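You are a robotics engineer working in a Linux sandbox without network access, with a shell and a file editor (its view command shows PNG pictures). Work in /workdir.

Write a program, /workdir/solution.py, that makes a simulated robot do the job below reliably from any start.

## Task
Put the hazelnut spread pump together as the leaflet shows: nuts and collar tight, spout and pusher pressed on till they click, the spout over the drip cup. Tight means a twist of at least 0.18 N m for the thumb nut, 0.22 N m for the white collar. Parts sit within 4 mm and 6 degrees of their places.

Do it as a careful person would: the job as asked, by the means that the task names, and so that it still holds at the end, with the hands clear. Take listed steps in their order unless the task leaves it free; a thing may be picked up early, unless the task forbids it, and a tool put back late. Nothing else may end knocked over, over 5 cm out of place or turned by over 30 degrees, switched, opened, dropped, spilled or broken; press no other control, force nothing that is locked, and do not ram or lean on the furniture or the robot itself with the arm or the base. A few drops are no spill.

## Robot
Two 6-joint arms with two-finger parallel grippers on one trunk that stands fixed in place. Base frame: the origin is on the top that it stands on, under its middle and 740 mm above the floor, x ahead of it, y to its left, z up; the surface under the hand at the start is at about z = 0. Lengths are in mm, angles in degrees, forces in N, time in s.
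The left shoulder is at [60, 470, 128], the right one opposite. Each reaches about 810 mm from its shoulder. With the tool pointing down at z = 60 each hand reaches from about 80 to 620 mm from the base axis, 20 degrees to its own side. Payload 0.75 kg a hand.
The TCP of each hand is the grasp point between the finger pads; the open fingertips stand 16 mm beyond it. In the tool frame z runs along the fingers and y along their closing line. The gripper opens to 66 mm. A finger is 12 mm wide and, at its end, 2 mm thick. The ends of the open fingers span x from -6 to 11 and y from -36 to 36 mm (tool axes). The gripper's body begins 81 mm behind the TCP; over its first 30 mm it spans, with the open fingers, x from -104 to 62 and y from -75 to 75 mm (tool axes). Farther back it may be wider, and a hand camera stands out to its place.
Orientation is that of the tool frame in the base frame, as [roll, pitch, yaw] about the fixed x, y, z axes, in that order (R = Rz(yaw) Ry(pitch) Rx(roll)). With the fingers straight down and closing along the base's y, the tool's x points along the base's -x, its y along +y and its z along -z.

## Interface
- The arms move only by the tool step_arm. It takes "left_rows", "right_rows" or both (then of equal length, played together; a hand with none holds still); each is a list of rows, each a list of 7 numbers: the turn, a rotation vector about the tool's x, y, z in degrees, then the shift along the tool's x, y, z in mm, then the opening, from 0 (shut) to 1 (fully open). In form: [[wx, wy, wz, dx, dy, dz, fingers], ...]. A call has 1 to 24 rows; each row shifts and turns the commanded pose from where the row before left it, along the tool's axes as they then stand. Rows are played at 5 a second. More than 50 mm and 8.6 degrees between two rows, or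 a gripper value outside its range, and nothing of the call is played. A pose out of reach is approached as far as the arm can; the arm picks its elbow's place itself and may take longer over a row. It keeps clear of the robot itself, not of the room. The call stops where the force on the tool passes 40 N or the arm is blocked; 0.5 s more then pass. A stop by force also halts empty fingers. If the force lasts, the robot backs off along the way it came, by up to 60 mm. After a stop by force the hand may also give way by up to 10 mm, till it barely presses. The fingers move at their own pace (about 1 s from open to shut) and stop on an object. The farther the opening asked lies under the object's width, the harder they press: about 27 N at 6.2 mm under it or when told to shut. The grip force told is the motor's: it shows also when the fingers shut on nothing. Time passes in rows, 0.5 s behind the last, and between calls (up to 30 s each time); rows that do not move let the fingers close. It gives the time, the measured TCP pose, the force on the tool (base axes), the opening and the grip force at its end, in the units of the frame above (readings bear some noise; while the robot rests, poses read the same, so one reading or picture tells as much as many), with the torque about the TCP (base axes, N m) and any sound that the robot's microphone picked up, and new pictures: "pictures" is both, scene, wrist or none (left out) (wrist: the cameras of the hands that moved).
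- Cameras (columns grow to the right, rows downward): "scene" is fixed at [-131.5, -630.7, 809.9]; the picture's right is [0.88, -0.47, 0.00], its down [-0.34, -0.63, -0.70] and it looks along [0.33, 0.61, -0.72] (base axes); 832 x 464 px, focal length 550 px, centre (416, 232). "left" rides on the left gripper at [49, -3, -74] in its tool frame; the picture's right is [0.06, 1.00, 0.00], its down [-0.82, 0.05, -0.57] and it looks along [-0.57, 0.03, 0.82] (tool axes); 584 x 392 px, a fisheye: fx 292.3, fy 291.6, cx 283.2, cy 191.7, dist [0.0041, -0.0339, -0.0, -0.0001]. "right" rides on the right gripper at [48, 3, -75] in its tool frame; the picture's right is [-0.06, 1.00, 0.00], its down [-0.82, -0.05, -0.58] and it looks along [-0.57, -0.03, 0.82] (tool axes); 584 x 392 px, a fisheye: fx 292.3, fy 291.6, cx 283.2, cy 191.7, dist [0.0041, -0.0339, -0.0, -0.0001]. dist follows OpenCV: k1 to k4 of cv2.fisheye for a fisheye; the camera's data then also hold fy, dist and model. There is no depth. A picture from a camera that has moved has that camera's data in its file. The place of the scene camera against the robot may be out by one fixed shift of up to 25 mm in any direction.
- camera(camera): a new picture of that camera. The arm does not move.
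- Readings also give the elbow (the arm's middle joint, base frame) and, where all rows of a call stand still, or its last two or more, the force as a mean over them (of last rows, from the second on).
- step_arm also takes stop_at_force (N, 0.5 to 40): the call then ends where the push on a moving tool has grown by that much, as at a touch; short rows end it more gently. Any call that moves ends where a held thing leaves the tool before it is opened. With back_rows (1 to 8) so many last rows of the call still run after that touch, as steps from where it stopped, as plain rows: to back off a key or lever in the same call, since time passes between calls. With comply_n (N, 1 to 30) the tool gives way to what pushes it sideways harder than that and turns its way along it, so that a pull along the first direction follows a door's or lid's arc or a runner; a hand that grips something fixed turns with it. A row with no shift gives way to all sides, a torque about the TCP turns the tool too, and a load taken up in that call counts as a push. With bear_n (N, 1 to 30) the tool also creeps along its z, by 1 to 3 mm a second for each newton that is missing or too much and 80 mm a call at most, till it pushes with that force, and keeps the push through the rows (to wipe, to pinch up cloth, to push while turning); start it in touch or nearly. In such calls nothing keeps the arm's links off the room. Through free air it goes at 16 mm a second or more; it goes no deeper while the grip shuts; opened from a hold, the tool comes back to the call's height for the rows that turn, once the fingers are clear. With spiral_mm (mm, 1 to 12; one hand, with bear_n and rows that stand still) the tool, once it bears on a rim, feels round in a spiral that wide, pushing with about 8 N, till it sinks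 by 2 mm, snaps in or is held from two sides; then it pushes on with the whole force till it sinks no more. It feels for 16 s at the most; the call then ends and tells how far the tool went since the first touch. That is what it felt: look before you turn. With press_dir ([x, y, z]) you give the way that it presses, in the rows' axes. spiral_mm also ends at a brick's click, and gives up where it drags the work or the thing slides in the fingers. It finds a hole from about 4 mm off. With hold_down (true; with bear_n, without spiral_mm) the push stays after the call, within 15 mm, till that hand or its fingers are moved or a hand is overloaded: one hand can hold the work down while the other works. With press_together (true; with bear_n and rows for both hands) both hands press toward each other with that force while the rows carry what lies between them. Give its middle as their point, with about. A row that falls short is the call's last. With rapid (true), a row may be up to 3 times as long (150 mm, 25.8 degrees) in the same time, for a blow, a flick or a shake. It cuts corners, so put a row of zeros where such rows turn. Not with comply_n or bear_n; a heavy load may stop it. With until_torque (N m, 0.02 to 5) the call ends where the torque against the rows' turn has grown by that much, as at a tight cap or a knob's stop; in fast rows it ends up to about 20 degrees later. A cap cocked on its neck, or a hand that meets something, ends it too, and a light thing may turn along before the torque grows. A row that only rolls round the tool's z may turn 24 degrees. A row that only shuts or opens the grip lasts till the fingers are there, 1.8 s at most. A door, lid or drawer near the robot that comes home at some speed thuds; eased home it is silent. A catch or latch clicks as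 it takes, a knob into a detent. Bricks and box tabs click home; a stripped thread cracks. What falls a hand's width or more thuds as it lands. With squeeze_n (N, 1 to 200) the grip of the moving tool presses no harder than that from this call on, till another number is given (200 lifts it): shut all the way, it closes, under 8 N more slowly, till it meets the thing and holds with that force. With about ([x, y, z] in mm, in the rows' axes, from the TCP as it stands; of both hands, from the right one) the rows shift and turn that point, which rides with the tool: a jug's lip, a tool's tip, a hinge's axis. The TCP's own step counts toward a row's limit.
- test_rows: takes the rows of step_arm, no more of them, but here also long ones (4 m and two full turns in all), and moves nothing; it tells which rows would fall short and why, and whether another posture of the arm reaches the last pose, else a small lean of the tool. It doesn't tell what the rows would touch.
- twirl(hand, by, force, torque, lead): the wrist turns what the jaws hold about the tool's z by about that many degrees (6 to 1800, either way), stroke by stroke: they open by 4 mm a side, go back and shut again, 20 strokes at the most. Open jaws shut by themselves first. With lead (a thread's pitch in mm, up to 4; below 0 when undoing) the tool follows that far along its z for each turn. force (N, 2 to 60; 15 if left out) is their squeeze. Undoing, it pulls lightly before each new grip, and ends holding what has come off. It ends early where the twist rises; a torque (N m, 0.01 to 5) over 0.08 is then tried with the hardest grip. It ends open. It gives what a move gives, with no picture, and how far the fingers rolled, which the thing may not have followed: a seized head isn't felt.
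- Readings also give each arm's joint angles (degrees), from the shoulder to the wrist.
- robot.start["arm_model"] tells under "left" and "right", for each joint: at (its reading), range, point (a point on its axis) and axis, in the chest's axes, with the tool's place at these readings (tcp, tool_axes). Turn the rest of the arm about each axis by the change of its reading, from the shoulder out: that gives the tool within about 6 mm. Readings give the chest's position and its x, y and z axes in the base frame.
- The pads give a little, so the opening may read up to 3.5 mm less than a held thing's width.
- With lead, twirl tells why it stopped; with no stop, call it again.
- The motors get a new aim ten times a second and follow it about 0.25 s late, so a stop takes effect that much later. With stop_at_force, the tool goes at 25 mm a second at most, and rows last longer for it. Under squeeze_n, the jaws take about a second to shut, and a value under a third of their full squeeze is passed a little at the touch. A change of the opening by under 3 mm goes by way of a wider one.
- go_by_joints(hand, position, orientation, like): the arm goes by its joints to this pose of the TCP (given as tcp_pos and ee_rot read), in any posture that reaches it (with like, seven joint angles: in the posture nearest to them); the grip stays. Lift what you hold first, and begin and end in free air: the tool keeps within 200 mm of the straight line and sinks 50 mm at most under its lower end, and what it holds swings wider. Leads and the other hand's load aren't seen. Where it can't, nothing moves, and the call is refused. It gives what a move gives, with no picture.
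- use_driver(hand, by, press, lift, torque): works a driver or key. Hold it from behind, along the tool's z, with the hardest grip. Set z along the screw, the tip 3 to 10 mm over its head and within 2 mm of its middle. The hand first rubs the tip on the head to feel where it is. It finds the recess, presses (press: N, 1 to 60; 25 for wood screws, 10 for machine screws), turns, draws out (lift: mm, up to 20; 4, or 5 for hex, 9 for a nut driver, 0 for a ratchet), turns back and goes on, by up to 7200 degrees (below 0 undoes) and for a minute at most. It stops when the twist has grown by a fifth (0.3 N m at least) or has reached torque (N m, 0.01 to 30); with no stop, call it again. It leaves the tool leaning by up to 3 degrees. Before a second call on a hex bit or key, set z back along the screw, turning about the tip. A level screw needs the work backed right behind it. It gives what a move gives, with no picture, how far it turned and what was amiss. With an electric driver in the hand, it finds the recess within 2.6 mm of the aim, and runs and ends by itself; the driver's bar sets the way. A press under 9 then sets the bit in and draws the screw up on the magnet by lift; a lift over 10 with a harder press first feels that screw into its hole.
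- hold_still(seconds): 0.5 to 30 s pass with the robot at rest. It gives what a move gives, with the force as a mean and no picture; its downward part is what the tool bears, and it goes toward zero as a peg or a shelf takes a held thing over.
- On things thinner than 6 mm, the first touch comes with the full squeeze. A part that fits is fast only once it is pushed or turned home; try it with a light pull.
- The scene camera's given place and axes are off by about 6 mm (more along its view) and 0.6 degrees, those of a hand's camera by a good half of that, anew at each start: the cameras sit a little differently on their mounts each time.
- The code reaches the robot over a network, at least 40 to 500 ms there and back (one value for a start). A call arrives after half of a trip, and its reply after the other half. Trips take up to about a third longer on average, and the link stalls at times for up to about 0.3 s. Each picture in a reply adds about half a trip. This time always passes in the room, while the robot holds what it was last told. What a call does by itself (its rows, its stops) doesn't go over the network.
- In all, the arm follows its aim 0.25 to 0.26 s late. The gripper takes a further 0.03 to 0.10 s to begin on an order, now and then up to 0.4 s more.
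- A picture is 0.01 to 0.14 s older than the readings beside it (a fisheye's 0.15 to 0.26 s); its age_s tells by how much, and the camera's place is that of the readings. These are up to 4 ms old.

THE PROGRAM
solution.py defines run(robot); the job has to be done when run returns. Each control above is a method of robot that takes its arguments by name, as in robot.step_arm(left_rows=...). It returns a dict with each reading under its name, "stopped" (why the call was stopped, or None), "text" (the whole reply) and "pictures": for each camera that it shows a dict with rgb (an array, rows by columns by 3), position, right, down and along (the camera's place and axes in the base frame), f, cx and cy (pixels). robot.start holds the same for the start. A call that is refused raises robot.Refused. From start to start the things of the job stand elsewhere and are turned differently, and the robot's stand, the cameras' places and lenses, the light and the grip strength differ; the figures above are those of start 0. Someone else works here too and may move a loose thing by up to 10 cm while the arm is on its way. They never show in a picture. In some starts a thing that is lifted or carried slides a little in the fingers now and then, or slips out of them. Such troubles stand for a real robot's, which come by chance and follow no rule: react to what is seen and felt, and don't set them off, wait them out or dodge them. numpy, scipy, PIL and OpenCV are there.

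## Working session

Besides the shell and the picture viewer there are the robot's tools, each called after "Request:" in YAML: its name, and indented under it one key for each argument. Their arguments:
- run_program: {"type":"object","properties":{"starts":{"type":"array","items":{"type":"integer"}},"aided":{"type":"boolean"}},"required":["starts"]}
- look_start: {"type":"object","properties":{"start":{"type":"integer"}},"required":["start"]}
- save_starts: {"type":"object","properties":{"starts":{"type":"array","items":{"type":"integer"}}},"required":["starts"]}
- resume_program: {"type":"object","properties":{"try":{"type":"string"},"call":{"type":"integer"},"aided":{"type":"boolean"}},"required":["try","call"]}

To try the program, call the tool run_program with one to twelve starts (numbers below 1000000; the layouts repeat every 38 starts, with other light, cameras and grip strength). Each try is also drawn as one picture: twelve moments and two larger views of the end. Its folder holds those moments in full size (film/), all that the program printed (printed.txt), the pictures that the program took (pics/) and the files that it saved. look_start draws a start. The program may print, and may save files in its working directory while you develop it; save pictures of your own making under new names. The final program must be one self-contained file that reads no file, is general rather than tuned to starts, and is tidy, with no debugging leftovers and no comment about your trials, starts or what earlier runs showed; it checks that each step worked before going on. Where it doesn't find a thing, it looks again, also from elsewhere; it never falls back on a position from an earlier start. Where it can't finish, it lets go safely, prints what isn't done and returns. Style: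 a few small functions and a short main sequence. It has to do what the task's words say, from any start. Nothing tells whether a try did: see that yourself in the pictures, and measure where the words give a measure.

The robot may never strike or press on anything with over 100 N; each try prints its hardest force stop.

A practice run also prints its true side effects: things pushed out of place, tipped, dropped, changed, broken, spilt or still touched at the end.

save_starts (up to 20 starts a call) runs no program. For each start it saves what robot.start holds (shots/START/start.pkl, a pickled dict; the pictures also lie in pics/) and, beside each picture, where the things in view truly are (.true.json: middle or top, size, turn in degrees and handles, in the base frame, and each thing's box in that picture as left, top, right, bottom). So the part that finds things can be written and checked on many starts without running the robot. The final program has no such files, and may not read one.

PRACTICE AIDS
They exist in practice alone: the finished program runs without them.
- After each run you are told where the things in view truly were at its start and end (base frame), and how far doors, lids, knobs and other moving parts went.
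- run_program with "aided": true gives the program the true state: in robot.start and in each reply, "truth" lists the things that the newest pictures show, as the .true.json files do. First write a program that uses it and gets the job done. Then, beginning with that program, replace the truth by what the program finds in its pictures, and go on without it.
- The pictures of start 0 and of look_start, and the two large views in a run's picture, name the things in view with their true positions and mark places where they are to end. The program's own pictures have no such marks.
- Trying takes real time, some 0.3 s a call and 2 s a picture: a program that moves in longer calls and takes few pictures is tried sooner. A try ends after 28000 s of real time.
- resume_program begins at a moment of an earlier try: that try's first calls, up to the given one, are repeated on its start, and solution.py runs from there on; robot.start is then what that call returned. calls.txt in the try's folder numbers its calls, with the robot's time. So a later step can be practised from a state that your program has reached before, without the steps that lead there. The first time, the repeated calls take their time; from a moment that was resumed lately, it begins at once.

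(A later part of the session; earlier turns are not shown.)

Request:
run_program:
  starts: [267,268,269,270,271,274,277,278,279,280,295,300]

```text
start 267: the program ran to its end; ended at 2576 s after 1695 calls; force stops 0; side effects: none; picture: runs/044_start267/film.png
truly, at the start (base frame, mm): pump housing middle [354.0, 126.0, 64.0], turned 77.0 degrees; yellow liner middle [256.0, 331.0, 47.0], turned -93.0 degrees; pump cover middle [21.0, 195.0, 12.0], turned -161.0 degrees; white barrel middle [451.0, -199.0, 61.0], turned 163.0 degrees; valve ball middle [345.0, -273.0, 35.0], turned -90.0 degrees; return spring middle [180.0, 63.0, 35.0], turned -126.0 degrees; blue piston middle [492.0, -303.0, 46.0], turned 116.0 degrees; red portion ring middle [367.0, -392.0, 8.0], turned 145.0 degrees; drip cup middle [376.0, 455.0, 9.0], turned 160.0 degrees; thumb nut middle [432.0, 323.0, 8.0], turned -121.0 degrees; thumb nut middle [209.0, 443.0, 8.0], turned 176.0 degrees; white collar middle [199.0, -363.0, 14.0], turned 30.0 degrees; steel spout middle [198.0, -152.0, 18.0], turned -118.0 degrees; brown pusher middle [238.0, -234.0, 11.0], turned -14.0 degrees; draining block middle [345.0, -180.0, 14.0], turned -90.0 degrees; pump leaflet middle [589.0, 365.0, 133.0], turned -90.0 degrees
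truly, at the end (base frame, mm): pump housing middle [354.0, 126.0, 64.0], turned 77.0 degrees; yellow liner middle [319.0, 135.0, 60.0], turned -114.0 degrees; pump cover middle [318.0, 135.0, 119.0], turned -103.0 degrees; red portion ring middle [318.0, 134.0, 157.0], turned -100.0 degrees; drip cup middle [418.0, 110.0, 16.0], turned 77.0 degrees; thumb nut middle [334.0, 205.0, 121.0], turned -157.0 degrees; thumb nut middle [302.0, 64.0, 121.0], turned 80.0 degrees; white collar middle [318.0, 135.0, 135.0], turned -80.0 degrees; steel spout middle [366.0, 124.0, 195.0], turned 78.0 degrees; brown pusher middle [238.0, -234.0, 11.0], turned -14.0 degrees; draining block middle [345.0, -180.0, 14.0], turned -90.0 degrees; pump leaflet middle [589.0, 365.0, 133.0], turned -90.0 degrees
Trouble: the drip cup has not gone into its tray
Trouble: the pusher is not where it was
Trouble: the pusher is not where it was
Trouble: the pusher is not where it was
Trouble: the pusher is not where it was
Trouble: the pusher is not where it was
Trouble: the pusher is not where it was
Trouble: the pusher is not where it was
Trouble: the pusher is not where it was
Trouble: the pusher is not where it was
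Trouble: the pusher is not where it was
Not done: pusher

start 268: the program ran to its end; ended at 1266 s after 879 calls; force stops 0; side effects: none; picture: runs/044_start268/film.png
truly, at the start (base frame, mm): pump housing middle [324.0, 15.0, 64.0], turned -89.0 degrees; yellow liner middle [444.0, 210.0, 47.0], turned -86.0 degrees; pump cover middle [99.0, 187.0, 12.0], turned -159.0 degrees; white barrel middle [494.0, -301.0, 61.0], turned -43.0 degrees; valve ball middle [496.0, -195.0, 35.0], turned -108.0 degrees; return spring middle [187.0, 21.0, 35.0], turned -159.0 degrees; blue piston middle [419.0, -170.0, 46.0], turned 146.0 degrees; red portion ring middle [299.0, -410.0, 8.0], turned 76.0 degrees; drip cup middle [410.0, 447.0, 9.0], turned 134.0 degrees; thumb nut middle [351.0, 167.0, 8.0], turned -176.0 degrees; thumb nut middle [170.0, 343.0, 8.0], turned 153.0 degrees; white collar middle [366.0, -389.0, 14.0], turned -174.0 degrees; steel spout middle [170.0, -233.0, 18.0], turned -160.0 degrees; brown pusher middle [257.0, -252.0, 11.0], turned 177.0 degrees; draining block middle [525.0, -107.0, 14.0], turned -108.0 degrees; pump leaflet middle [636.0, 352.0, 133.0], turned -90.0 degrees
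truly, at the end (base frame, mm): pump housing middle [325.0, 16.0, 64.0], turned -90.0 degrees; yellow liner middle [361.0, 16.0, 60.0], turned -151.0 degrees; pump cover middle [362.0, 16.0, 119.0], turned -90.0 degrees; blue piston middle [362.0, 16.0, 145.0], turned 167.0 degrees; red portion ring middle [361.0, 15.0, 157.0], turned 88.0 degrees; drip cup middle [259.0, 16.0, 16.0], turned -89.0 degrees; thumb nut middle [362.0, -56.0, 121.0], turned 151.0 degrees; thumb nut middle [361.0, 88.0, 121.0], turned 117.0 degrees; white collar middle [362.0, 16.0, 135.0], turned -144.0 degrees; steel spout middle [312.0, 14.0, 195.0], turned -88.0 degrees; brown pusher middle [360.0, 16.0, 213.0], turned -172.0 degrees
The pump is put together.

start 269: the program ran to its end; ended at 1683 s after 978 calls; force stops 0; side effects: none; picture: runs/044_start269/film.png
truly, at the start (base frame, mm): pump housing middle [164.0, -59.0, 64.0], turned 179.0 degrees; yellow liner middle [352.0, 112.0, 47.0], turned -148.0 degrees; pump cover middle [104.0, 160.0, 12.0], turned -127.0 degrees; white barrel middle [324.0, -50.0, 61.0], turned -50.0 degrees; valve ball middle [345.0, -423.0, 35.0], turned -90.0 degrees; return spring middle [485.0, -359.0, 35.0], turned -136.0 degrees; blue piston middle [390.0, 4.0, 46.0], turned 91.0 degrees; red portion ring middle [189.0, -512.0, 8.0], turned -62.0 degrees; drip cup middle [191.0, 340.0, 9.0], turned 135.0 degrees; thumb nut middle [235.0, 241.0, 8.0], turned 81.0 degrees; thumb nut middle [300.0, 249.0, 8.0], turned -73.0 degrees; white collar middle [257.0, -237.0, 14.0], turned 129.0 degrees; steel spout middle [132.0, -254.0, 18.0], turned -91.0 degrees; brown pusher middle [176.0, -366.0, 11.0],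 turned 127.0 degrees; draining block middle [345.0, -330.0, 14.0], turned -90.0 degrees; pump leaflet middle [589.0, 215.0, 133.0], turned -90.0 degrees
truly, at the end (base frame, mm): pump housing middle [164.0, -59.0, 64.0], turned 179.0 degrees; yellow liner middle [163.0, -97.0, 60.0], turned -134.0 degrees; pump cover middle [164.0, -97.0, 119.0], turned 179.0 degrees; white barrel middle [163.0, -97.0, 84.0], turned -11.0 degrees; valve ball middle [163.0, -96.0, 37.0], turned -21.0 degrees; blue piston middle [164.0, -96.0, 145.0], turned 104.0 degrees; red portion ring middle [163.0, -96.0, 157.0], turned 167.0 degrees; drip cup middle [165.0, 6.0, 16.0], turned -2.0 degrees; thumb nut middle [91.0, -95.0, 121.0], turned 17.0 degrees; thumb nut middle [235.0, -97.0, 121.0], turned -131.0 degrees; white collar middle [164.0, -97.0, 135.0], turned 113.0 degrees; steel spout middle [164.0, -46.0, 194.0], turned -179.0 degrees; brown pusher middle [164.0, -94.0, 213.0], turned -164.0 degrees; draining block middle [344.0, -330.0, 14.0], turned -90.0 degrees
Trouble: the drip cup has not gone into its tray
The pump is put together.

start 270: the program ran to its end; ended at 1464 s after 919 calls; force stops 0; side effects: none; picture: runs/044_start270/film.png
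truly, at the start (base frame, mm): pump housing middle [353.0, -25.0, 64.0], turned -90.0 degrees; yellow liner middle [409.0, 229.0, 47.0], turned -99.0 degrees; pump cover middle [192.0, 295.0, 12.0], turned -63.0 degrees; white barrel middle [513.0, -119.0, 61.0], turned -71.0 degrees; valve ball middle [418.0, -353.0, 35.0], turned -83.0 degrees; return spring middle [218.0, -419.0, 35.0], turned 115.0 degrees; blue piston middle [577.0, -151.0, 46.0], turned 44.0 degrees; red portion ring middle [292.0, -225.0, 8.0], turned -142.0 degrees; drip cup middle [445.0, 352.0, 9.0], turned 38.0 degrees; thumb nut middle [460.0, 103.0, 8.0], turned 153.0 degrees; thumb nut middle [330.0, 430.0, 8.0], turned -91.0 degrees; white collar middle [527.0, 18.0, 14.0], turned -119.0 degrees; steel spout middle [133.0, -58.0, 18.0], turned 60.0 degrees; brown pusher middle [218.0, -298.0, 11.0], turned 144.0 degrees; draining block middle [406.0, -261.0, 14.0], turned -83.0 degrees; pump leaflet middle [650.0, 310.0, 133.0], turned -96.0 degrees
truly, at the end (base frame, mm): pump housing middle [353.0, -25.0, 64.0], turned -90.0 degrees; yellow liner middle [391.0, -24.0, 60.0], turned -140.0 degrees; pump cover middle [390.0, -25.0, 119.0], turned 90.0 degrees; white barrel middle [389.0, -25.0, 84.0], turned -61.0 degrees; return spring middle [389.0, -24.0, 64.0], turned 20.0 degrees; blue piston middle [389.0, -25.0, 145.0], turned 69.0 degrees; red portion ring middle [390.0, -25.0, 157.0], turned -139.0 degrees; drip cup middle [288.0, -25.0, 16.0], turned -91.0 degrees; thumb nut middle [390.0, -96.0, 121.0], turned 130.0 degrees; thumb nut middle [390.0, 48.0, 121.0], turned -149.0 degrees; white collar middle [390.0, -25.0, 135.0], turned -151.0 degrees; steel spout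 middle [341.0, -25.0, 195.0], turned -90.0 degrees; brown pusher middle [389.0, -25.0, 213.0], turned 93.0 degrees; draining block middle [405.0, -255.0, 14.0], turned -83.0 degrees
The pump is put together.

start 271: the program ran to its end; ended at 1748 s after 1045 calls; force stops 0; side effects: none; picture: runs/044_start271/film.png
truly, at the start (base frame, mm): pump housing middle [207.0, 4.0, 64.0], turned -73.0 degrees; yellow liner middle [448.0, 271.0, 47.0], turned 171.0 degrees; pump cover middle [97.0, 232.0, 12.0], turned -171.0 degrees; white barrel middle [295.0, -205.0, 61.0], turned -18.0 degrees; valve ball middle [394.0, -297.0, 35.0], turned -93.0 degrees; return spring middle [170.0, -288.0, 35.0], turned -127.0 degrees; blue piston middle [429.0, -442.0, 46.0], turned 9.0 degrees; red portion ring middle [326.0, -273.0, 8.0], turned 11.0 degrees; drip cup middle [403.0, 432.0, 9.0], turned 87.0 degrees; thumb nut middle [252.0, 278.0, 8.0], turned -44.0 degrees; thumb nut middle [455.0, 126.0, 8.0], turned 68.0 degrees; white collar middle [515.0, -3.0, 14.0], turned -148.0 degrees; steel spout middle [547.0, -280.0, 18.0], turned 34.0 degrees; brown pusher middle [274.0, -424.0, 11.0], turned 125.0 degrees; draining block middle [399.0, -204.0, 14.0], turned -93.0 degrees; pump leaflet middle [639.0, 315.0, 133.0], turned -90.0 degrees
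truly, at the end (base frame, mm): pump housing middle [207.0, 4.0, 64.0], turned -73.0 degrees; yellow liner middle [243.0, 15.0, 60.0], turned 136.0 degrees; pump cover middle [242.0, 16.0, 119.0], turned 107.0 degrees; red portion ring middle [242.0, 16.0, 157.0], turned 68.0 degrees; drip cup middle [145.0, -14.0, 16.0], turned -73.0 degrees; thumb nut middle [221.0, 84.0, 121.0], turned -86.0 degrees; thumb nut middle [264.0, -53.0, 121.0], turned -1.0 degrees; white collar middle [242.0, 16.0, 135.0], turned -154.0 degrees; steel spout middle [195.0, 1.0, 194.0], turned -72.0 degrees; brown pusher middle [240.0, 15.0, 213.0], turned 142.0 degrees; draining block middle [398.0, -204.0, 14.0], turned -93.0 degrees
Trouble: the drip cup is not where it was
Trouble: stopped in row 7 (left hand): the held thing left the tool; the commanded pose is now the measured one
The pump is put together.

start 274: the program ran to its end; ended at 1243 s after 866 calls; force stops 0; side effects: none; picture: runs/044_start274/film.png
truly, at the start (base frame, mm): pump housing middle [353.0, -25.0, 64.0], turned -90.0 degrees; yellow liner middle [581.0, -12.0, 47.0], turned -87.0 degrees; pump cover middle [312.0, 265.0, 12.0], turned -113.0 degrees; white barrel middle [187.0, -77.0, 61.0], turned -98.0 degrees; valve ball middle [340.0, -351.0, 35.0], turned -115.0 degrees; return spring middle [561.0, -235.0, 35.0], turned 93.0 degrees; blue piston middle [554.0, -329.0, 46.0], turned 169.0 degrees; red portion ring middle [266.0, 114.0, 8.0], turned 40.0 degrees; drip cup middle [474.0, 277.0, 9.0], turned -147.0 degrees; thumb nut middle [376.0, 408.0, 8.0], turned 174.0 degrees; thumb nut middle [454.0, 104.0, 8.0], turned 14.0 degrees; white collar middle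 [180.0, -342.0, 14.0], turned -96.0 degrees; steel spout middle [577.0, -137.0, 18.0], turned 65.0 degrees; brown pusher middle [332.0, -441.0, 11.0], turned -10.0 degrees; draining block middle [379.0, -267.0, 14.0], turned -115.0 degrees; pump leaflet middle [689.0, 265.0, 133.0], turned -90.0 degrees
truly, at the end (base frame, mm): pump housing middle [353.0, -25.0, 64.0], turned -90.0 degrees; yellow liner middle [391.0, -24.0, 60.0], turned -60.0 degrees; pump cover middle [391.0, -24.0, 119.0], turned -90.0 degrees; blue piston middle [390.0, -25.0, 145.0], turned -162.0 degrees; red portion ring middle [390.0, -24.0, 157.0], turned 40.0 degrees; drip cup middle [288.0, -26.0, 16.0], turned 90.0 degrees; thumb nut middle [390.0, 47.0, 121.0], turned 111.0 degrees; thumb nut middle [390.0, -97.0, 121.0], turned -10.0 degrees; white collar middle [391.0, -24.0, 135.0], turned 123.0 degrees; steel spout middle [341.0, -25.0, 195.0], turned -90.0 degrees; brown pusher middle [389.0, -25.0, 213.0], turned 30.0 degrees; draining block middle [379.0, -266.0, 14.0], turned -115.0 degrees
The pump is put together.

start 277: the program ran to its end; ended at 1496 s after 871 calls; force stops 0; side effects: none; picture: runs/044_start277/film.png
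truly, at the start (base frame, mm): pump housing middle [325.0, -11.0, 64.0], turned -175.0 degrees; yellow liner middle [501.0, 56.0, 47.0], turned -9.0 degrees; pump cover middle [253.0, 272.0, 12.0], turned -171.0 degrees; white barrel middle [558.0, -275.0, 61.0], turned 23.0 degrees; valve ball middle [445.0, -373.0, 35.0], turned -90.0 degrees; return spring middle [514.0, -134.0, 35.0], turned -153.0 degrees; blue piston middle [284.0, -449.0, 46.0], turned 104.0 degrees; red portion ring middle [470.0, -81.0, 8.0], turned 178.0 degrees; drip cup middle [469.0, 184.0, 9.0], turned -175.0 degrees; thumb nut middle [298.0, 439.0, 8.0], turned -105.0 degrees; thumb nut middle [409.0, 279.0, 8.0], turned 71.0 degrees; white collar middle [324.0, -363.0, 14.0], turned 17.0 degrees; steel spout middle [165.0, -150.0, 18.0], turned 20.0 degrees; brown pusher middle [324.0, -276.0, 11.0], turned -62.0 degrees; draining block middle [445.0, -280.0, 14.0], turned -90.0 degrees; pump leaflet middle [685.0, 266.0, 133.0], turned -89.0 degrees
truly, at the end (base frame, mm): pump housing middle [326.0, -12.0, 64.0], turned -176.0 degrees; yellow liner middle [328.0, -49.0, 60.0], turned -36.0 degrees; pump cover middle [329.0, -50.0, 119.0], turned -176.0 degrees; white barrel middle [328.0, -51.0, 84.0], turned 64.0 degrees; return spring middle [328.0, -52.0, 64.0], turned -118.0 degrees; blue piston middle [329.0, -49.0, 145.0], turned 167.0 degrees; red portion ring middle [329.0, -48.0, 157.0], turned 102.0 degrees; drip cup middle [320.0, 53.0, 16.0], turned -176.0 degrees; thumb nut middle [400.0, -44.0, 121.0], turned -118.0 degrees; thumb nut middle [257.0, -54.0, 121.0], turned 0.0 degrees; white collar middle [329.0, -50.0, 135.0], turned 29.0 degrees; steel spout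 middle [326.0, 1.0, 194.0], turned -177.0 degrees; brown pusher middle [329.0, -46.0, 213.0], turned -38.0 degrees; draining block middle [445.0, -280.0, 14.0], turned -90.0 degrees
The pump is put together.

start 278: the program ran to its end; ended at 1479 s after 1036 calls; force stops 0; side effects: none; picture: runs/044_start278/film.png
truly, at the start (base frame, mm): pump housing middle [297.0, -28.0, 64.0], turned -90.0 degrees; yellow liner middle [327.0, 164.0, 47.0], turned 0.0 degrees; pump cover middle [141.0, 261.0, 12.0], turned -66.0 degrees; white barrel middle [118.0, -85.0, 61.0], turned -176.0 degrees; valve ball middle [369.0, -356.0, 35.0], turned -87.0 degrees; return spring middle [520.0, -141.0, 35.0], turned 52.0 degrees; blue piston middle [462.0, -263.0, 46.0], turned 132.0 degrees; red portion ring middle [272.0, -264.0, 8.0], turned -115.0 degrees; drip cup middle [277.0, 383.0, 9.0], turned -99.0 degrees; thumb nut middle [320.0, 293.0, 8.0], turned 118.0 degrees; thumb nut middle [476.0, 198.0, 8.0], turned -116.0 degrees; white collar middle [214.0, -187.0, 14.0], turned 111.0 degrees; steel spout middle [637.0, -233.0, 18.0], turned 78.0 degrees; brown pusher middle [224.0, -455.0, 11.0], turned -165.0 degrees; draining block middle [365.0, -263.0, 14.0], turned -87.0 degrees
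truly, at the end (base frame, mm): pump housing middle [297.0, -28.0, 64.0], turned -90.0 degrees; yellow liner middle [334.0, -30.0, 60.0], turned -52.0 degrees; pump cover middle [335.0, -29.0, 119.0], turned -90.0 degrees; white barrel middle [335.0, -30.0, 84.0], turned 163.0 degrees; valve ball middle [335.0, -29.0, 37.0], turned -50.0 degrees; return spring middle [335.0, -30.0, 64.0], turned 84.0 degrees; red portion ring middle [334.0, -30.0, 157.0], turned -96.0 degrees; drip cup middle [233.0, -28.0, 16.0], turned 90.0 degrees; thumb nut middle [335.0, 44.0, 121.0], turned 64.0 degrees; thumb nut middle [334.0, -100.0, 121.0], turned -167.0 degrees; white collar middle [335.0, -29.0, 135.0], turned 92.0 degrees; steel spout middle [285.0, -28.0, 195.0], turned -92.0 degrees; brown pusher middle [333.0, -29.0, 213.0], turned 14.0 degrees; draining block middle [365.0, -263.0, 14.0], turned -87.0 degrees
Trouble: the drip cup has not gone into its tray
The pump is put together.

start 279: the program ran to its end; ended at 1413 s after 865 calls; force stops 0; side effects: none; picture: runs/044_start279/film.png
truly, at the start (base frame, mm): pump housing middle [372.0, -22.0, 64.0], turned -85.0 degrees; yellow liner middle [495.0, 160.0, 47.0], turned 61.0 degrees; pump cover middle [265.0, 290.0, 12.0], turned -161.0 degrees; white barrel middle [583.0, -115.0, 61.0], turned -149.0 degrees; valve ball middle [437.0, -389.0, 35.0], turned -90.0 degrees; return spring middle [367.0, -419.0, 35.0], turned 20.0 degrees; blue piston middle [481.0, -407.0, 46.0], turned 10.0 degrees; red portion ring middle [275.0, -364.0, 8.0], turned 28.0 degrees; drip cup middle [538.0, 343.0, 9.0], turned 171.0 degrees; thumb nut middle [91.0, 302.0, 8.0], turned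 -16.0 degrees; thumb nut middle [514.0, 261.0, 8.0], turned 34.0 degrees; white collar middle [79.0, -279.0, 14.0], turned -87.0 degrees; steel spout middle [264.0, -263.0, 18.0], turned -178.0 degrees; brown pusher middle [143.0, -125.0, 11.0], turned 46.0 degrees; draining block middle [436.0, -296.0, 14.0], turned -90.0 degrees
truly, at the end (base frame, mm): pump housing middle [372.0, -22.0, 64.0], turned -85.0 degrees; yellow liner middle [409.0, -21.0, 60.0], turned 55.0 degrees; pump cover middle [409.0, -20.0, 119.0], turned -85.0 degrees; white barrel middle [409.0, -19.0, 84.0], turned -123.0 degrees; return spring middle [409.0, -20.0, 64.0], turned 56.0 degrees; red portion ring middle [408.0, -20.0, 157.0], turned 22.0 degrees; drip cup middle [308.0, -28.0, 16.0], turned 95.0 degrees; thumb nut middle [402.0, 53.0, 121.0], turned 114.0 degrees; thumb nut middle [416.0, -91.0, 121.0], turned -6.0 degrees; white collar middle [409.0, -20.0, 135.0], turned 76.0 degrees; steel spout middle [359.0, -25.0, 195.0], turned -85.0 degrees; brown pusher middle [406.0, -20.0, 213.0], turned 31.0 degrees; draining block middle [435.0, -296.0, 14.0], turned -90.0 degrees
The pump is put together.

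start 280: the program ran to its end; ended at 1371 s after 862 calls; force stops 0; side effects: none; picture: runs/044_start280/film.png
truly, at the start (base frame, mm): pump housing middle [314.0, 10.0, 64.0], turned -85.0 degrees; yellow liner middle [499.0, 103.0, 47.0], turned -171.0 degrees; pump cover middle [312.0, 186.0, 12.0], turned 4.0 degrees; white barrel middle [118.0, -109.0, 61.0], turned -79.0 degrees; valve ball middle [442.0, -368.0, 35.0], turned -90.0 degrees; return spring middle [505.0, -192.0, 35.0], turned -177.0 degrees; blue piston middle [532.0, -19.0, 46.0], turned 84.0 degrees; red portion ring middle [273.0, -279.0, 8.0], turned -5.0 degrees; drip cup middle [502.0, 317.0, 9.0], turned 17.0 degrees; thumb nut middle [195.0, 416.0, 8.0], turned -74.0 degrees; thumb nut middle [160.0, 117.0, 8.0], turned 78.0 degrees; white collar middle [348.0, -326.0, 14.0], turned -26.0 degrees; steel spout middle [345.0, -185.0, 18.0], turned -26.0 degrees; brown pusher middle [564.0, -215.0, 11.0], turned 56.0 degrees; draining block middle [443.0, -275.0, 14.0], turned -90.0 degrees; pump leaflet middle [689.0, 265.0, 133.0], turned -90.0 degrees
truly, at the end (base frame, mm): pump housing middle [314.0, 10.0, 64.0], turned -85.0 degrees; yellow liner middle [351.0, 12.0, 60.0], turned 150.0 degrees; pump cover middle [352.0, 13.0, 119.0], turned 95.0 degrees; blue piston middle [351.0, 13.0, 145.0], turned 96.0 degrees; red portion ring middle [352.0, 13.0, 157.0], turned 11.0 degrees; drip cup middle [250.0, 3.0, 16.0], turned -85.0 degrees; thumb nut middle [345.0, 85.0, 121.0], turned -91.0 degrees; thumb nut middle [357.0, -59.0, 121.0], turned 35.0 degrees; white collar middle [352.0, 13.0, 135.0], turned 1.0 degrees; steel spout middle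 [303.0, 9.0, 195.0], turned -85.0 degrees; brown pusher middle [350.0, 13.0, 213.0], turned 92.0 degrees; draining block middle [443.0, -275.0, 14.0], turned -90.0 degrees
The pump is put together.

start 295: the program ran to its end; ended at 1686 s after 1094 calls; force stops 0; side effects: none; picture: runs/044_start295/film.png
truly, at the start (base frame, mm): pump housing middle [445.0, 95.0, 64.0], turned -79.0 degrees; yellow liner middle [419.0, 326.0, 47.0], turned -6.0 degrees; pump cover middle [205.0, 286.0, 12.0], turned -64.0 degrees; white barrel middle [135.0, -213.0, 61.0], turned 134.0 degrees; valve ball middle [443.0, -296.0, 35.0], turned -91.0 degrees; return spring middle [660.0, -94.0, 35.0], turned 66.0 degrees; blue piston middle [574.0, -163.0, 46.0], turned 58.0 degrees; red portion ring middle [267.0, -326.0, 8.0], turned -150.0 degrees; drip cup middle [422.0, 473.0, 9.0], turned 64.0 degrees; thumb nut middle [305.0, 575.0, 8.0], turned 63.0 degrees; thumb nut middle [293.0, 457.0, 8.0], turned 8.0 degrees; white collar middle [305.0, -77.0, 14.0], turned 21.0 degrees; steel spout middle [358.0, -210.0, 18.0], turned -2.0 degrees; brown pusher middle [169.0, 102.0, 11.0], turned -136.0 degrees; draining block middle [444.0, -203.0, 14.0], turned -91.0 degrees
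truly, at the end (base frame, mm): pump housing middle [446.0, 96.0, 64.0], turned -80.0 degrees; yellow liner middle [482.0, 102.0, 60.0], turned -64.0 degrees; pump cover middle [482.0, 102.0, 119.0], turned -80.0 degrees; red portion ring middle [481.0, 102.0, 157.0], turned -80.0 degrees; drip cup middle [381.0, 86.0, 16.0], turned -79.0 degrees; thumb nut middle [495.0, 32.0, 121.0], turned -62.0 degrees; thumb nut middle [470.0, 173.0, 121.0], turned -46.0 degrees; white collar middle [482.0, 102.0, 135.0], turned 41.0 degrees; steel spout middle [432.0, 94.0, 194.0], turned -81.0 degrees; brown pusher middle [479.0, 101.0, 213.0], turned -106.0 degrees; draining block middle [444.0, -203.0, 14.0], turned -91.0 degrees
The pump is put together.

start 300: the program ran to its end; ended at 1383 s after 897 calls; force stops 0; side effects: none; picture: runs/044_start300/film.png
truly, at the start (base frame, mm): pump housing middle [353.0, -25.0, 64.0], turned -90.0 degrees; yellow liner middle [264.0, 267.0, 47.0], turned -179.0 degrees; pump cover middle [434.0, 220.0, 12.0], turned -132.0 degrees; white barrel middle [578.0, -456.0, 61.0], turned -172.0 degrees; valve ball middle [527.0, -318.0, 35.0], turned -118.0 degrees; return spring middle [280.0, -236.0, 35.0], turned 137.0 degrees; blue piston middle [410.0, -186.0, 46.0], turned -79.0 degrees; drip cup middle [410.0, 375.0, 9.0], turned 97.0 degrees; thumb nut middle [288.0, 404.0, 8.0], turned 155.0 degrees; thumb nut middle [140.0, 369.0, 8.0], turned -175.0 degrees; white collar middle [361.0, -479.0, 14.0], turned -19.0 degrees; steel spout middle [333.0, -243.0, 18.0], turned -3.0 degrees; brown pusher middle [190.0, -331.0, 11.0], turned -116.0 degrees; pump leaflet middle [662.0, 228.0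, 133.0], turned -85.0 degrees; draining block middle [571.0, -236.0, 14.0], turned -118.0 degrees
truly, at the end (base frame, mm): pump housing middle [353.0, -25.0, 64.0], turned -90.0 degrees; yellow liner middle [390.0, -25.0, 60.0], turned 141.0 degrees; pump cover middle [390.0, -25.0, 119.0], turned -90.0 degrees; white barrel middle [390.0, -26.0, 84.0], turned -129.0 degrees; return spring middle [389.0, -25.0, 64.0], turned 139.0 degrees; red portion ring middle [389.0, -26.0, 157.0], turned 95.0 degrees; drip cup middle [287.0, -25.0, 16.0], turned 89.0 degrees; thumb nut middle [390.0, -97.0, 121.0], turned -27.0 degrees; thumb nut middle [390.0, 47.0, 121.0], turned -133.0 degrees; white collar middle [390.0, -25.0, 135.0], turned 30.0 degrees; steel spout middle [341.0, -25.0, 195.0], turned -90.0 degrees; brown pusher middle [389.0, -25.0, 213.0], turned 124.0 degrees
The pump is put together.
```

```bash
cd /workdir; ls runs/044_start267 runs/044_start267/film; ls runs/044_start267/pics | wc -l; ls runs/044_start267/pics | tail -80 | grep png | tr '\n' ' '; cat dev/t_replay.py; cat dev/before.py; sed -n 1,120p src/d_finding.py
```

```text
runs/044_start267:
calls.txt
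film
film.png
pics
printed.txt
solution.py

runs/044_start267/film:
00_0s.png
01_46s.png
02_127s.png
03_254s.png
04_396s.png
05_607s.png
06_832s.png
07_1023s.png
08_1259s.png
09_1720s.png
10_2118s.png
11_2576s.png
906
722_right.png 726_right.png 734_left.png 736_left.png 740_left.png 745_left.png 748_left.png 752_left.png 771_left.png 775_left.png 783_right.png 785_right.png 791_right.png 795_right.png 799_right.png 804_right.png 822_right.png 826_right.png 832_right.png 834_right.png 840_right.png 845_right.png 848_right.png 853_right.png 869_right.png 873_right.png 881_left.png 913_left.png 924_left.png 932_right.png 938_right.png 941_right.png 945_right.png 966_left.png 968_left.png 972_left.png 976_left.png 980_left.png 984_left.png 998_left.png exec(open('/workdir/dev/harness.py').read())
import json
def note(*a,**k): pass
from mont import mont
run='/workdir/runs/042_start235'
class R:
    start=pickle.load(open('/workdir/shots/235/start.pkl','rb'));Refused=KeyError
    def test_rows(s,**k): return dict(text='ok')
b=Bench(R());DEV['bench']=b;M0={h.name:h.sighted.copy() for h in b.hands}
C=[l.split() for l in open(run+'/calls.txt') if l[0].isdigit()];cams=[int(c[0]) for c in C if c[3]=='camera']
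fs=[f for f in sorted(glob.glob(run+'/pics/*.png'),key=lambda f:int(os.path.basename(f).split('_')[0])) if not f.endswith('scene.png')][-len(cams):]
def shot(i,gap=66):
    f=fs[i];j=json.load(open(f[:-3]+'json'));j['rgb']=cv2.imread(f)[...,::-1].copy();h=b.hands['right' in f]
    cam=shift(*j['position']);cam[:3,:3]=Rotation.from_matrix(np.array([j[k] for k in('right','down','along')]).T).as_matrix();P=cam@inv(M0[h.name])
    h.reply={h.name+'_tcp_pos':P[:3,3],h.name+'_ee_rot':Rotation.from_matrix(P[:3,:3]).as_euler('xyz',degrees=True),h.name+'_finger_gap':gap}
    return Shot(h,j)
def surv(call): i=cams.index(call);return [shot(k) for k in range(i,i+26)]
if os.path.exists('/tmp/b235.pkl'):
    b=revive(pickle.load(open('/tmp/b235.pkl','rb')),R())
else:
    look_over_table=lambda b:surv(cams[0]);Hand.play=lambda *a,**k:0;Hand.fix_aim=lambda s:0
    survey(b);pickle.dump(state(b),open('/tmp/b235.pkl','wb'))
if __name__=='__main__':
    for t in b.scene: print(t.name,t.centre())
"""before.py RUN...: the last picture before each new survey in runs of the built program."""
import glob,sys,cv2,numpy as np,json,os
from mont import mont
ims=[]
for r in sys.argv[2:]:
    run='/workdir/runs/'+r.replace('_','_start');C=[l.split() for l in open(run+'/calls.txt') if l[0].isdigit()]
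    cams=[i for i,c in enumerate(C) if c[3]=='camera'];fs=sorted(glob.glob(run+'/pics/*.png'),key=lambda f:int(os.path.basename(f).split('_')[0]))
    fs=[f for f in fs if not f.endswith('scene.png')][-len(cams):]
    k=26
    while k<len(cams)-25:
        if all(cams[k+j+1]-cams[k+j]<=3 for j in range(12)) and all('left' in f for f in fs[k:k+13]) and all('right' in f for f in fs[k+13:k+26]):
            print(r,'survey at call',C[cams[k]][0],C[cams[k]][1],'calls since last picture',cams[k]-cams[k-1])
            for j in range(k-int(sys.argv[1]),k):
                im=cv2.resize(cv2.imread(fs[j])[:,90:490],None,fx=.75,fy=.75,interpolation=cv2.INTER_AREA);cv2.putText(im,f'{r[4:]}:{C[cams[j]][0]}',(5,18),0,.6,(0,255,255),2);ims.append(im)
            k+=26
        else: k+=1
cv2.imwrite('/tmp/a.png',mont(ims,6))
# ---------------------------------------------------------------- measuring and finding

ON_TABLE, UNDER_HAND = (0.01, 0.01, 30, 30, 30, 0.01), (0.01, 0.01, 30, 30, 30, 0.6)
CAMERA_SLACK = (0.04, 0.04, 0.04, 0.2, 0.2, 0.2)
RIGID = (0.001,) * 6
CELL, LEVELS = 4, (4, 12, 22, 45, 75, 105, 180)
LYING = {name: [turn("x", 90)] for name in ("liner", "thumb nut", "spring", "collar", "portion ring")} | {
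    "barrel": [turn("x", 87.4)], "piston": [turn("x", 94.8)], "spout": turn("x", 4.8) @ turn("y", [90, -90])}


def edge_terms(shot, things, scene, pivots, moved, spread):
    """How far the edges in a shot lie from those of the things, and how that changes with steps about the pivots."""
    owners, points, pixels, normals, weights = shot.outline(things, scene)
    way, sharp = nearest_edges(shot.slopes(FINE), pixels, normals, spread)
    slope = ((shot.pixels(points + 0.01 * np.eye(3)[:, None]) - pixels) * normals).sum(2).T * 100
    columns = []
    for back, signs in zip([*inv(pivots) @ shot.camera(), np.eye(4)], moved + [[-1] * len(things)]):
        along = slope @ back[:3, :3].T * np.array(signs)[owners, None]
        columns += [np.radians(np.cross(carry(back, points), along)), along]
    return np.hstack(columns), way, weights * sharp


def fit(shots, scene, loose, slack=RIGID, passes=(4, 2.5, 1.5, 1, 1)):
    """Moves the loose things (thing, pivot, spread of its six steps) till their edges lie on those in the shots.
    The cameras move too, within their slack (six spreads, or the covariance of all their steps)."""
    movers, pivots, spreads = map(list, zip(*loose))
    things = [t for t in scene if any(t.rides_on(m) for m in movers)]
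    moved = [[t.rides_on(m) for t in things] for m in movers]
    starts, errors = [(m.place, m.place @ inv(m.pose)) for m in movers], [s.error for s in shots]
    frames = np.array(pivots + [s.camera() for s in shots])
    slack = slack if np.ndim(slack) == 2 else np.diag(np.tile(slack, len(shots)) ** 2)
    prior = block_diag(np.diag(np.concatenate(spreads) ** -2.0), inv(slack))
    steps, shared = np.zeros(len(prior)), 6 * len(movers)
    for spread in passes:
        terms, change = [edge_terms(shot, things, scene, pivots, moved, spread) for shot in shots], np.zeros(len(prior))
        for _ in range(3):
            firmness, pull = prior.copy(), -prior @ steps
            for k, (slope, way, weights) in enumerate(terms):
                own = np.r_[:shared, shared + 6 * k + np.arange(6)]
                weighted = slope.T * weights / (1 + ((way - slope @ change[own]) / (0.5 * spread + 0.1)) ** 2) ** 2
                firmness[np.ix_(own, own)] += weighted @ slope
                pull[own] += weighted @ way
            change = np.linalg.solve(firmness, pull)
        steps += change
        moves = about(frames, as_pose(steps.reshape(-1, 6)))
        for mover, (place, to_base), move in zip(movers, starts, moves):
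            mover.place = about(to_base, move) @ place
        for shot, error, move in zip(shots, errors, moves[len(movers):]):
            shot.error = move @ error


def recalibrate(arms, shots, scene, things):
    """Corrects the arms' errors so that these things, of known size, stand on the table in all shots."""
    errors = np.concatenate([arm.errors for arm in arms])
    changed = [cameras_with(errors + e, arms, shots) for e in np.eye(24) * 0.01]
    back = inv(cameras_with(errors, arms, shots))
    effects = np.array([as_steps(back @ cameras).ravel() for cameras in changed]) * 100
    slack = effects.T * ERROR_SPREAD**2 @ effects + np.diag(np.tile(CAMERA_SLACK, len(shots)) ** 2)
    fit(shots, scene, [(thing, shift(*thing.centre()), ON_TABLE) for thing in things], slack, (3, 2, 1.5, 1))
    steps = as_steps(back @ cameras_with(errors, arms, shots)).ravel()
    for shot in shots:
        shot.error = np.eye(4)
    cameras_with(errors + ERROR_SPREAD**2 * (effects @ np.linalg.solve(slack, steps)), arms, shots)


def slide(thing, shots, scene, moves):
    """Moves the thing by that one of the moves which puts its edges on the most contrast."""
    merit = np.zeros(len(moves))
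    for shot in shots:
        _, points, _, normals, weights = shot.outline([t for t in scene if t.rides_on(thing)], scene)
        few = slice(None, None, 1 + len(points) // 150)
        pixels = shot.pixels(carry(about(inv(shot.camera()), moves), points[few]))
        sharp = contrast(shot.slopes(COARSE), pixels, normals[few])
        merit += (sharp / (sharp + 2) * lookup(shot.clear, pixels)) @ weights[few] * few.step
    thing.put(moves[merit.argmax()] @ thing.pose, thing.base)


def match(thing, shots, scene, trust=0):
    """The share of the thing's edges that the shots show where they should be; with trust, few edges tell little."""
    found, total = trust / 2, trust + 5
    for shot in shots:
        _, _, pixels, normals, weights = shot.outline([t for t in scene if t.rides_on(thing)], scene)
        way, sharp = nearest_edges(shot.slopes(FINE), pixels, normals, 1)
        found, total = found + (weights * np.sqrt(sharp) * np.exp(-way**2 / 2)).sum(), total + weights.sum()
    return found / total


def best_views(shots, point, count):
    """The shots that show a point from nearest."""
    def distance(shot):
        local = carry(inv(shot.camera()), point)
        return norm(local) + 500 * (lookup(shot.clear, shot.pixels(local[None]))[0] == 0)
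    return sorted(shots, key=distance)[:count]


class Plan:
    """How many of the shots show each colour at the spots of level planes over the table, the known things apart."""

    def __init__(self, shots, known):
        self.shots, self.shares, pictures = shots, {}, [shot.colours_beside(known) for shot in shots]
        self.spots = x, y = np.mgrid[-200:860:CELL, -720:720:CELL]
        for level in LEVELS:
            spots, counts = np.float32(np.dstack([x, y, 0 * x + level, 0 * x + 1])), np.zeros((len(COLOURS) + 1, x.size))
            for shot, picture in zip(shots, pictures):
                points = cv2.transform(spots, inv(shot.camera())[:3])
                colours = cv2.remap(picture, np.float32(shot.pixels(points)), None, cv2.INTER_NEAREST)
                counts[colours.ravel(), np.arange(x.size)] += (np.einsum("ijk,ijk->ij", points, points).ravel() / 300**2) ** -1.5
            self.shares[level] = dict(zip(COLOURS, np.float32(counts[1:] / (counts[1:].sum(0) + 0.02)).reshape(-1, *x.shape)))

    def table(self):
        """The table top, as a flat box."""
        bare = cv2.morphologyEx(np.uint8(self.shares[LEVELS[0]]["table"] > 0.6), cv2.MORPH_OPEN, np.ones((7, 7)))
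        _, patches, sizes, _ = cv2.connectedComponentsWithStats(bare)
        middle, size, angle = cv2.minAreaRect(np.float32(self.spots[:, patches == 1 + sizes[1:, -1].argmax()].T))
        return Solid("table", (size[0] / 2, size[1] / 2), -5000, 5000, 0, shift(*middle) @ turn("z", angle))

    def likeness(self, thing, stride):
        """For each shift of the thing from the origin: how far it has its colours there, and table around it."""
        reach = int(thing.radius / CELL / stride) + 4
        x, y = CELL * stride * np.mgrid[-reach:reach + 1, -reach:reach + 1]
```

View /workdir/runs/044_start267/film.png

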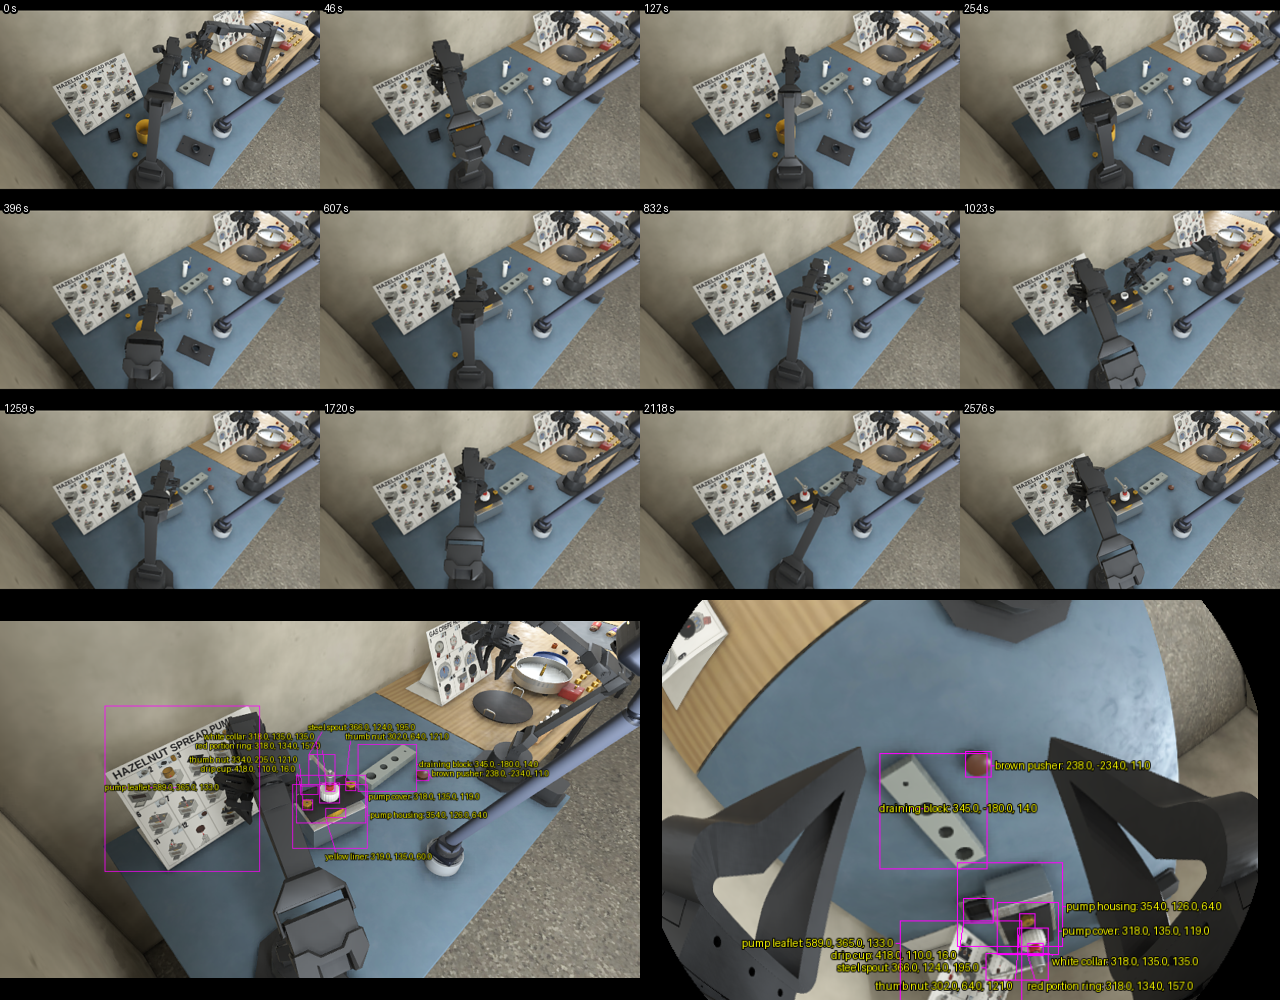

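```bash
cd /workdir/dev; export OMP_NUM_THREADS=1; python3 before.py 2 044_267; cat ../src/c_camera.py
```

```text
044_267 survey at call 136 231.4 calls since last picture 21
044_267 survey at call 1040 1577.7 calls since last picture 9
044_267 survey at call 1113 1690.2 calls since last picture 9
044_267 survey at call 1186 1801.4 calls since last picture 9
044_267 survey at call 1259 1912.2 calls since last picture 9
044_267 survey at call 1332 2025.0 calls since last picture 9
044_267 survey at call 1405 2134.6 calls since last picture 9
044_267 survey at call 1478 2245.2 calls since last picture 9
044_267 survey at call 1551 2358.1 calls since last picture 9
044_267 survey at call 1624 2467.4 calls since last picture 9
# ---------------------------------------------------------------- pictures

FINGER_OUTLINE = np.array([(-28, 7, -56), (-2.4, -0.1, 15.7), (7.5, -0.1, 15.7), (7.5, 1.3, 15.7),
                           (19.5, 22, -38), (25.5, 25, -44), (25.5, 120, -44)])
FINGER_EDGES = np.array([[(7.5, -0.1, 15.7), (-2.4, -0.1, 15.7)], [(-2.4, -0.1, 15.7), (-17.6, 4.15, -26.7)],
                         [(7.5, 1.28, 15.7), (12.9, 13.6, -11.7)]])


COLOURS = {"table": [(0, 0, 0), (0.02, 0, 0.04), (-0.01, 0, -0.04)], "light": [(0.12, -0.1, 0.03), (0.1, -0.08, -0.005)],
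           "dark": [(0.12, -0.08, -0.06), (0.06, -0.02, -0.12)], "yellow": [(0.22, -0.45, -0.02), (0.45, -1.1, 0)],
           "red": [(0.55, -0.08, -0.03), (1, -0.15, -0.06)], "brown": [(0.4, -0.28, -0.04)], "blue": [(-0.2, 0.35, -0.04)]}


def lookup(image, pixels):
    flat = pixels.reshape(-1, 2).astype(np.float32)
    padded = np.resize(flat, (len(flat) // 1000 + 1, 1000, 2))
    values = cv2.remap(image, padded, None, cv2.INTER_LINEAR)
    return values.reshape(-1, *image.shape[2:])[:len(flat)].reshape(pixels.shape[:-1] + image.shape[2:])


FINE, COARSE = 0.6, 1.5


def slopes(rgb, blur):
    lab = cv2.GaussianBlur(cv2.cvtColor(rgb.astype(np.float32) / 255, cv2.COLOR_RGB2Lab), (0, 0), blur)
    dx, dy = (cv2.Sobel(lab, cv2.CV_32F, i, 1 - i) / 8 for i in (1, 0))
    return np.dstack([(dx * dx).sum(2), (dy * dy).sum(2), 2 * (dx * dy).sum(2)])


def contrast(slope, pixels, normals):
    """How much more the colour changes across an edge than along it."""
    xx, yy, xy = np.moveaxis(lookup(slope, pixels), -1, 0)
    nx, ny = normals[..., 0], normals[..., 1]
    across = np.maximum(xx * nx * nx + yy * ny * ny + xy * nx * ny, 0)
    return np.maximum(np.sqrt(across) - np.sqrt(np.maximum(xx + yy - across, 0)), 0)


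def nearest_edges(slope, pixels, normals, spread):
    """The way from each pixel to the likeliest edge along its normal, and that edge's weight."""
    way = np.arange(-3 * spread, 3 * spread + 0.01, 0.5 if spread > 1 else 0.25)
    sharp = contrast(slope, pixels[:, None] + way[:, None] * normals[:, None], normals[:, None])
    merit = sharp / (sharp + 6) * np.exp(-(way / spread) ** 2 / 4)
    merit[:, 1:-1] *= (sharp[:, 1:-1] >= sharp[:, :-2]) & (sharp[:, 1:-1] >= sharp[:, 2:])
    merit[:, [0, -1]] = 0
    best = merit.argmax(1)
    near = sharp**4 * (abs(way - way[best, None]) < 1.3) + 1e-12
    peak = sharp[np.arange(len(best)), best] * (best > 0)
    return (near * way).sum(1) / near.sum(1), (peak / (peak + 2)) ** 2


class Shot:
    """A hand camera's picture with the arm's state when it was taken."""

    def __init__(self, arm, picture):
        self.arm, self.joints, self.gap, self.rgb = arm, arm.joints(), arm.gap(), picture["rgb"]
        self.focal, self.centre = np.array([picture["f"], picture["fy"]]), np.array([picture["cx"], picture["cy"]])
        self.lens = [*picture["dist"][::-1], 1]
        self.error = np.eye(4)
        self.mask_fingers()

    @functools.lru_cache(16)
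    def slopes(self, blur):
        return slopes(self.rgb, blur)

    def camera(self):
        return self.error @ self.arm.tool(self.joints) @ self.arm.mount()

    def pixels(self, points):
        """Where points, given in the camera's frame, show."""
        off = np.hypot(points[..., 0], points[..., 1]) + 1e-9
        angle = np.minimum(np.arctan2(off, points[..., 2]), 1.5)
        return points[..., :2] * (angle * np.polyval(self.lens, angle**2) / off)[..., None] * self.focal + self.centre

    def rays(self, pixels):
        flat = (pixels - self.centre) / self.focal
        angle = seen = norm(flat, axis=-1, keepdims=True)
        for _ in range(6):
            angle = seen / np.polyval(self.lens, angle**2)
        return np.concatenate([unit(flat) * np.sin(angle), np.cos(angle)], -1)

    def edge_pixels(self, points, tangents):
        """Pixels of edge points, the edges' normals there and the length that each point stands for."""
        pixels = self.pixels(points)
        along = (self.pixels(points + 0.01 * tangents) - pixels) * 100
        return pixels, unit(along)[..., ::-1] * (-1, 1), norm(along, axis=-1)

    def outline(self, things, scene):
        """The points of these things' edges that show: owners, points (camera's frame), pixels, normals, weights."""
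        camera = self.camera()
        edges = [thing.edges(camera[:3, 3]) for thing in things]
        owners, edges = np.repeat(np.arange(len(things)), [len(e) for e in edges]), np.vstack(edges)
        points = carry(inv(camera), edges[:, :3])
        pixels, normals, lengths = self.edge_pixels(points, edges[:, 3:] @ camera[:3, :3])
        shows = (lookup(self.clear, pixels) > 0) & (points[:, 2] > 20)
        for thing in scene:
            shows[shows] = ~thing.hides(camera[:3, 3], edges[shows, :3])
        return owners[shows], points[shows], pixels[shows], normals[shows], np.minimum(lengths[shows] / 3, 2)

    def tints(self):
        """Red and blue against green, and the brightness, as logarithms."""
        red, green, blue = np.log(cv2.GaussianBlur(self.rgb, (0, 0), 0.7) + np.float32(4)).transpose(2, 0, 1)
        return np.dstack([red - green, blue - green, 0.08 * green])

    def colours(self):
        """For each pixel, which of the COLOURS it has, counting from 1; 0 where the fingers hide it."""
        usual = np.float32([t for tints in COLOURS.values() for t in tints])
        numbers = np.repeat(np.arange(len(COLOURS)) + 1, [len(tints) for tints in COLOURS.values()])
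        likeness = (self.tints() - self.arm.table_tint) @ usual.T - (usual**2).sum(1) / 2
        return (numbers[likeness.argmax(2)] * self.clear).astype(np.uint8)

    def colours_beside(self, things):
        """The colours, 0 also where these things show."""
        camera, pixels = self.camera(), np.dstack(np.indices(self.clear.shape)[::-1])[1::3, 1::3]
        ends, free = carry(camera, 2000 * self.rays(pixels.reshape(-1, 2))), np.ones(pixels.shape[:2], np.uint8)
        for thing in things:
            free.flat[thing.hides(camera[:3, 3], ends)] = 0
        return self.colours * cv2.resize(cv2.erode(free, None), self.clear.shape[::-1], interpolation=cv2.INTER_NEAREST)

    def mask_fingers(self):
        rows, columns = np.indices(self.rgb.shape[:2])
        hidden = (np.hypot(columns - self.centre[0], rows - self.centre[1]) > 1.04 * self.focal[0]).astype(np.uint8)
        for side in (1, -1):
            corners = (FINGER_OUTLINE + (0, self.gap / 2, 0)) * (1, side, 1)
            outline = self.pixels(carry(inv(self.arm.mount()), np.vstack(np.linspace(corners[:-1], corners[1:], 12, axis=1))))
            cv2.fillPoly(hidden, [np.vstack([outline, (outline[-1, 0], 900), (outline[0, 0], 900)]).round().astype(np.int32)], 1)
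        hidden[[0, -1]] = hidden[:, [0, -1]] = 1
        self.clear = 1 - cv2.dilate(hidden, np.ones((5, 5)))


def sight_camera(arm, shots):
    """Finds the camera's place on the gripper from the edges of the fingers."""
    shot, ends = shots[0], FINGER_EDGES + (0, np.median([s.gap for s in shots]) / 2, 0)
    ends = np.vstack([ends, ends * (1, -1, 1)])
    counts = (8, 30, 30) * 2
    points = np.vstack([a + np.outer(np.linspace(0.1, 0.9, n), b - a) for (a, b), n in zip(ends, counts)])
    tangents = np.repeat(ends[:, 1] - ends[:, 0], counts, 0)
    usual = np.median([s.rgb for s in shots], 0)
    fine, coarse = slopes(usual, FINE), slopes(usual, 2)
    view = inv(arm.sighted)
    normals = shot.edge_pixels(carry(view, points), tangents @ view[:3, :3].T)[1]
    tries = np.array(grid([0], [0], [0], *[np.arange(-15, 15.1, 1.25)] * 3)).T
    merit = contrast(coarse, shot.pixels(carry(view @ as_pose(tries), points)), normals)
    steps = tries[np.sqrt(merit).sum(1).argmax()]
    for spread in (3, 2, 1, 1):
        def place(x):
            return shot.pixels(carry(view @ as_pose(x), points))
        way, weight = nearest_edges(fine, place(steps), normals, spread)
        edges = place(steps) + way[:, None] * normals
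        steps = least_squares(lambda x: np.r_[((place(x) - edges) * normals).sum(1) * weight, 2 * x[:3]],
                              steps, loss="cauchy", f_scale=0.4 * spread).x
    arm.sighted = inv(as_pose(steps)) @ arm.sighted
    for shot in shots:
        shot.mask_fingers()


def table_tint(shots):
    """The commonest tint of what lies between the arms."""
    tints = []
    for shot in shots:
        pixels = shot.pixels(carry(inv(shot.camera()), np.c_[(*grid(range(50, 500, 15), range(-450, 451, 15), [0]),)]))
        tints.append(lookup(shot.tints(), pixels)[lookup(shot.clear, pixels) > 0])
    return np.median(np.vstack(tints), 0)


ERROR_SPREAD = np.tile([1, 0.5, 0.5, 2.5, 2.5, 2.5, 5, 5, 1, 0.3, 0.3, 0.3], len(SIDES))


def shared_features(shots):
    """Pairs of pictures and the rays, in their cameras' frames, to spots that both show."""
    sift, found, pairs = cv2.SIFT_create(contrastThreshold=0.02), [], []
    for shot in shots:
        mask = cv2.erode(shot.clear, np.ones((11, 11)))
        spots, looks = sift.detectAndCompute(cv2.cvtColor(shot.rgb, cv2.COLOR_RGB2GRAY), mask)
        found.append((shot.rays(np.array([s.pt for s in spots]).reshape(-1, 2) - 0.25), looks))
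    for (i, (rays_i, looks_i)), (j, (rays_j, looks_j)) in itertools.combinations(enumerate(found), 2):
        if min(len(rays_i), len(rays_j)) > 1:
            pairs += [(i, j, rays_i[a.queryIdx], rays_j[a.trainIdx])
                      for a, b in cv2.BFMatcher().knnMatch(looks_i, looks_j, 2) if a.distance < 0.7 * b.distance]
    return [np.array(column) for column in zip(*pairs)]


def cameras_with(errors, arms, shots):
    for arm, own in zip(arms, errors.reshape(2, -1)):
        arm.errors = own
    return np.array([shot.camera() for shot in shots])


def calibrate(arms, shots):
    """Finds the errors of the arms' readings: with them, the rays to each shared spot meet."""
    first, second, rays_a, rays_b = shared_features(shots)

    def misses(errors):
        cameras = cameras_with(errors, arms, shots)
        a, b = (np.einsum("nij,nj->ni", cameras[k, :3, :3], rays) for k, rays in ((first, rays_a), (second, rays_b)))
        base = cameras[second, :3, 3] - cameras[first, :3, 3]
        a_side, b_side = np.cross(a, base), np.cross(b, base)
        return 290 * (a_side * b).sum(1) / np.sqrt((a_side**2 + b_side**2).sum(1) + 1)

    errors, prior = np.zeros(24), np.diag(ERROR_SPREAD ** -2.0) * 10
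    for spread in np.repeat([16, 8, 4, 2, 1.2], 3):
        miss = misses(errors)
        slope = np.array([misses(errors + e) - miss for e in np.eye(24) * 0.01]) * 100
        weighted = slope / (1 + (miss / spread) ** 2) ** 2 / spread**2
        errors = errors - np.linalg.solve(weighted @ slope.T + prior, weighted @ miss + prior @ errors)
    cameras_with(errors, arms, shots)
```

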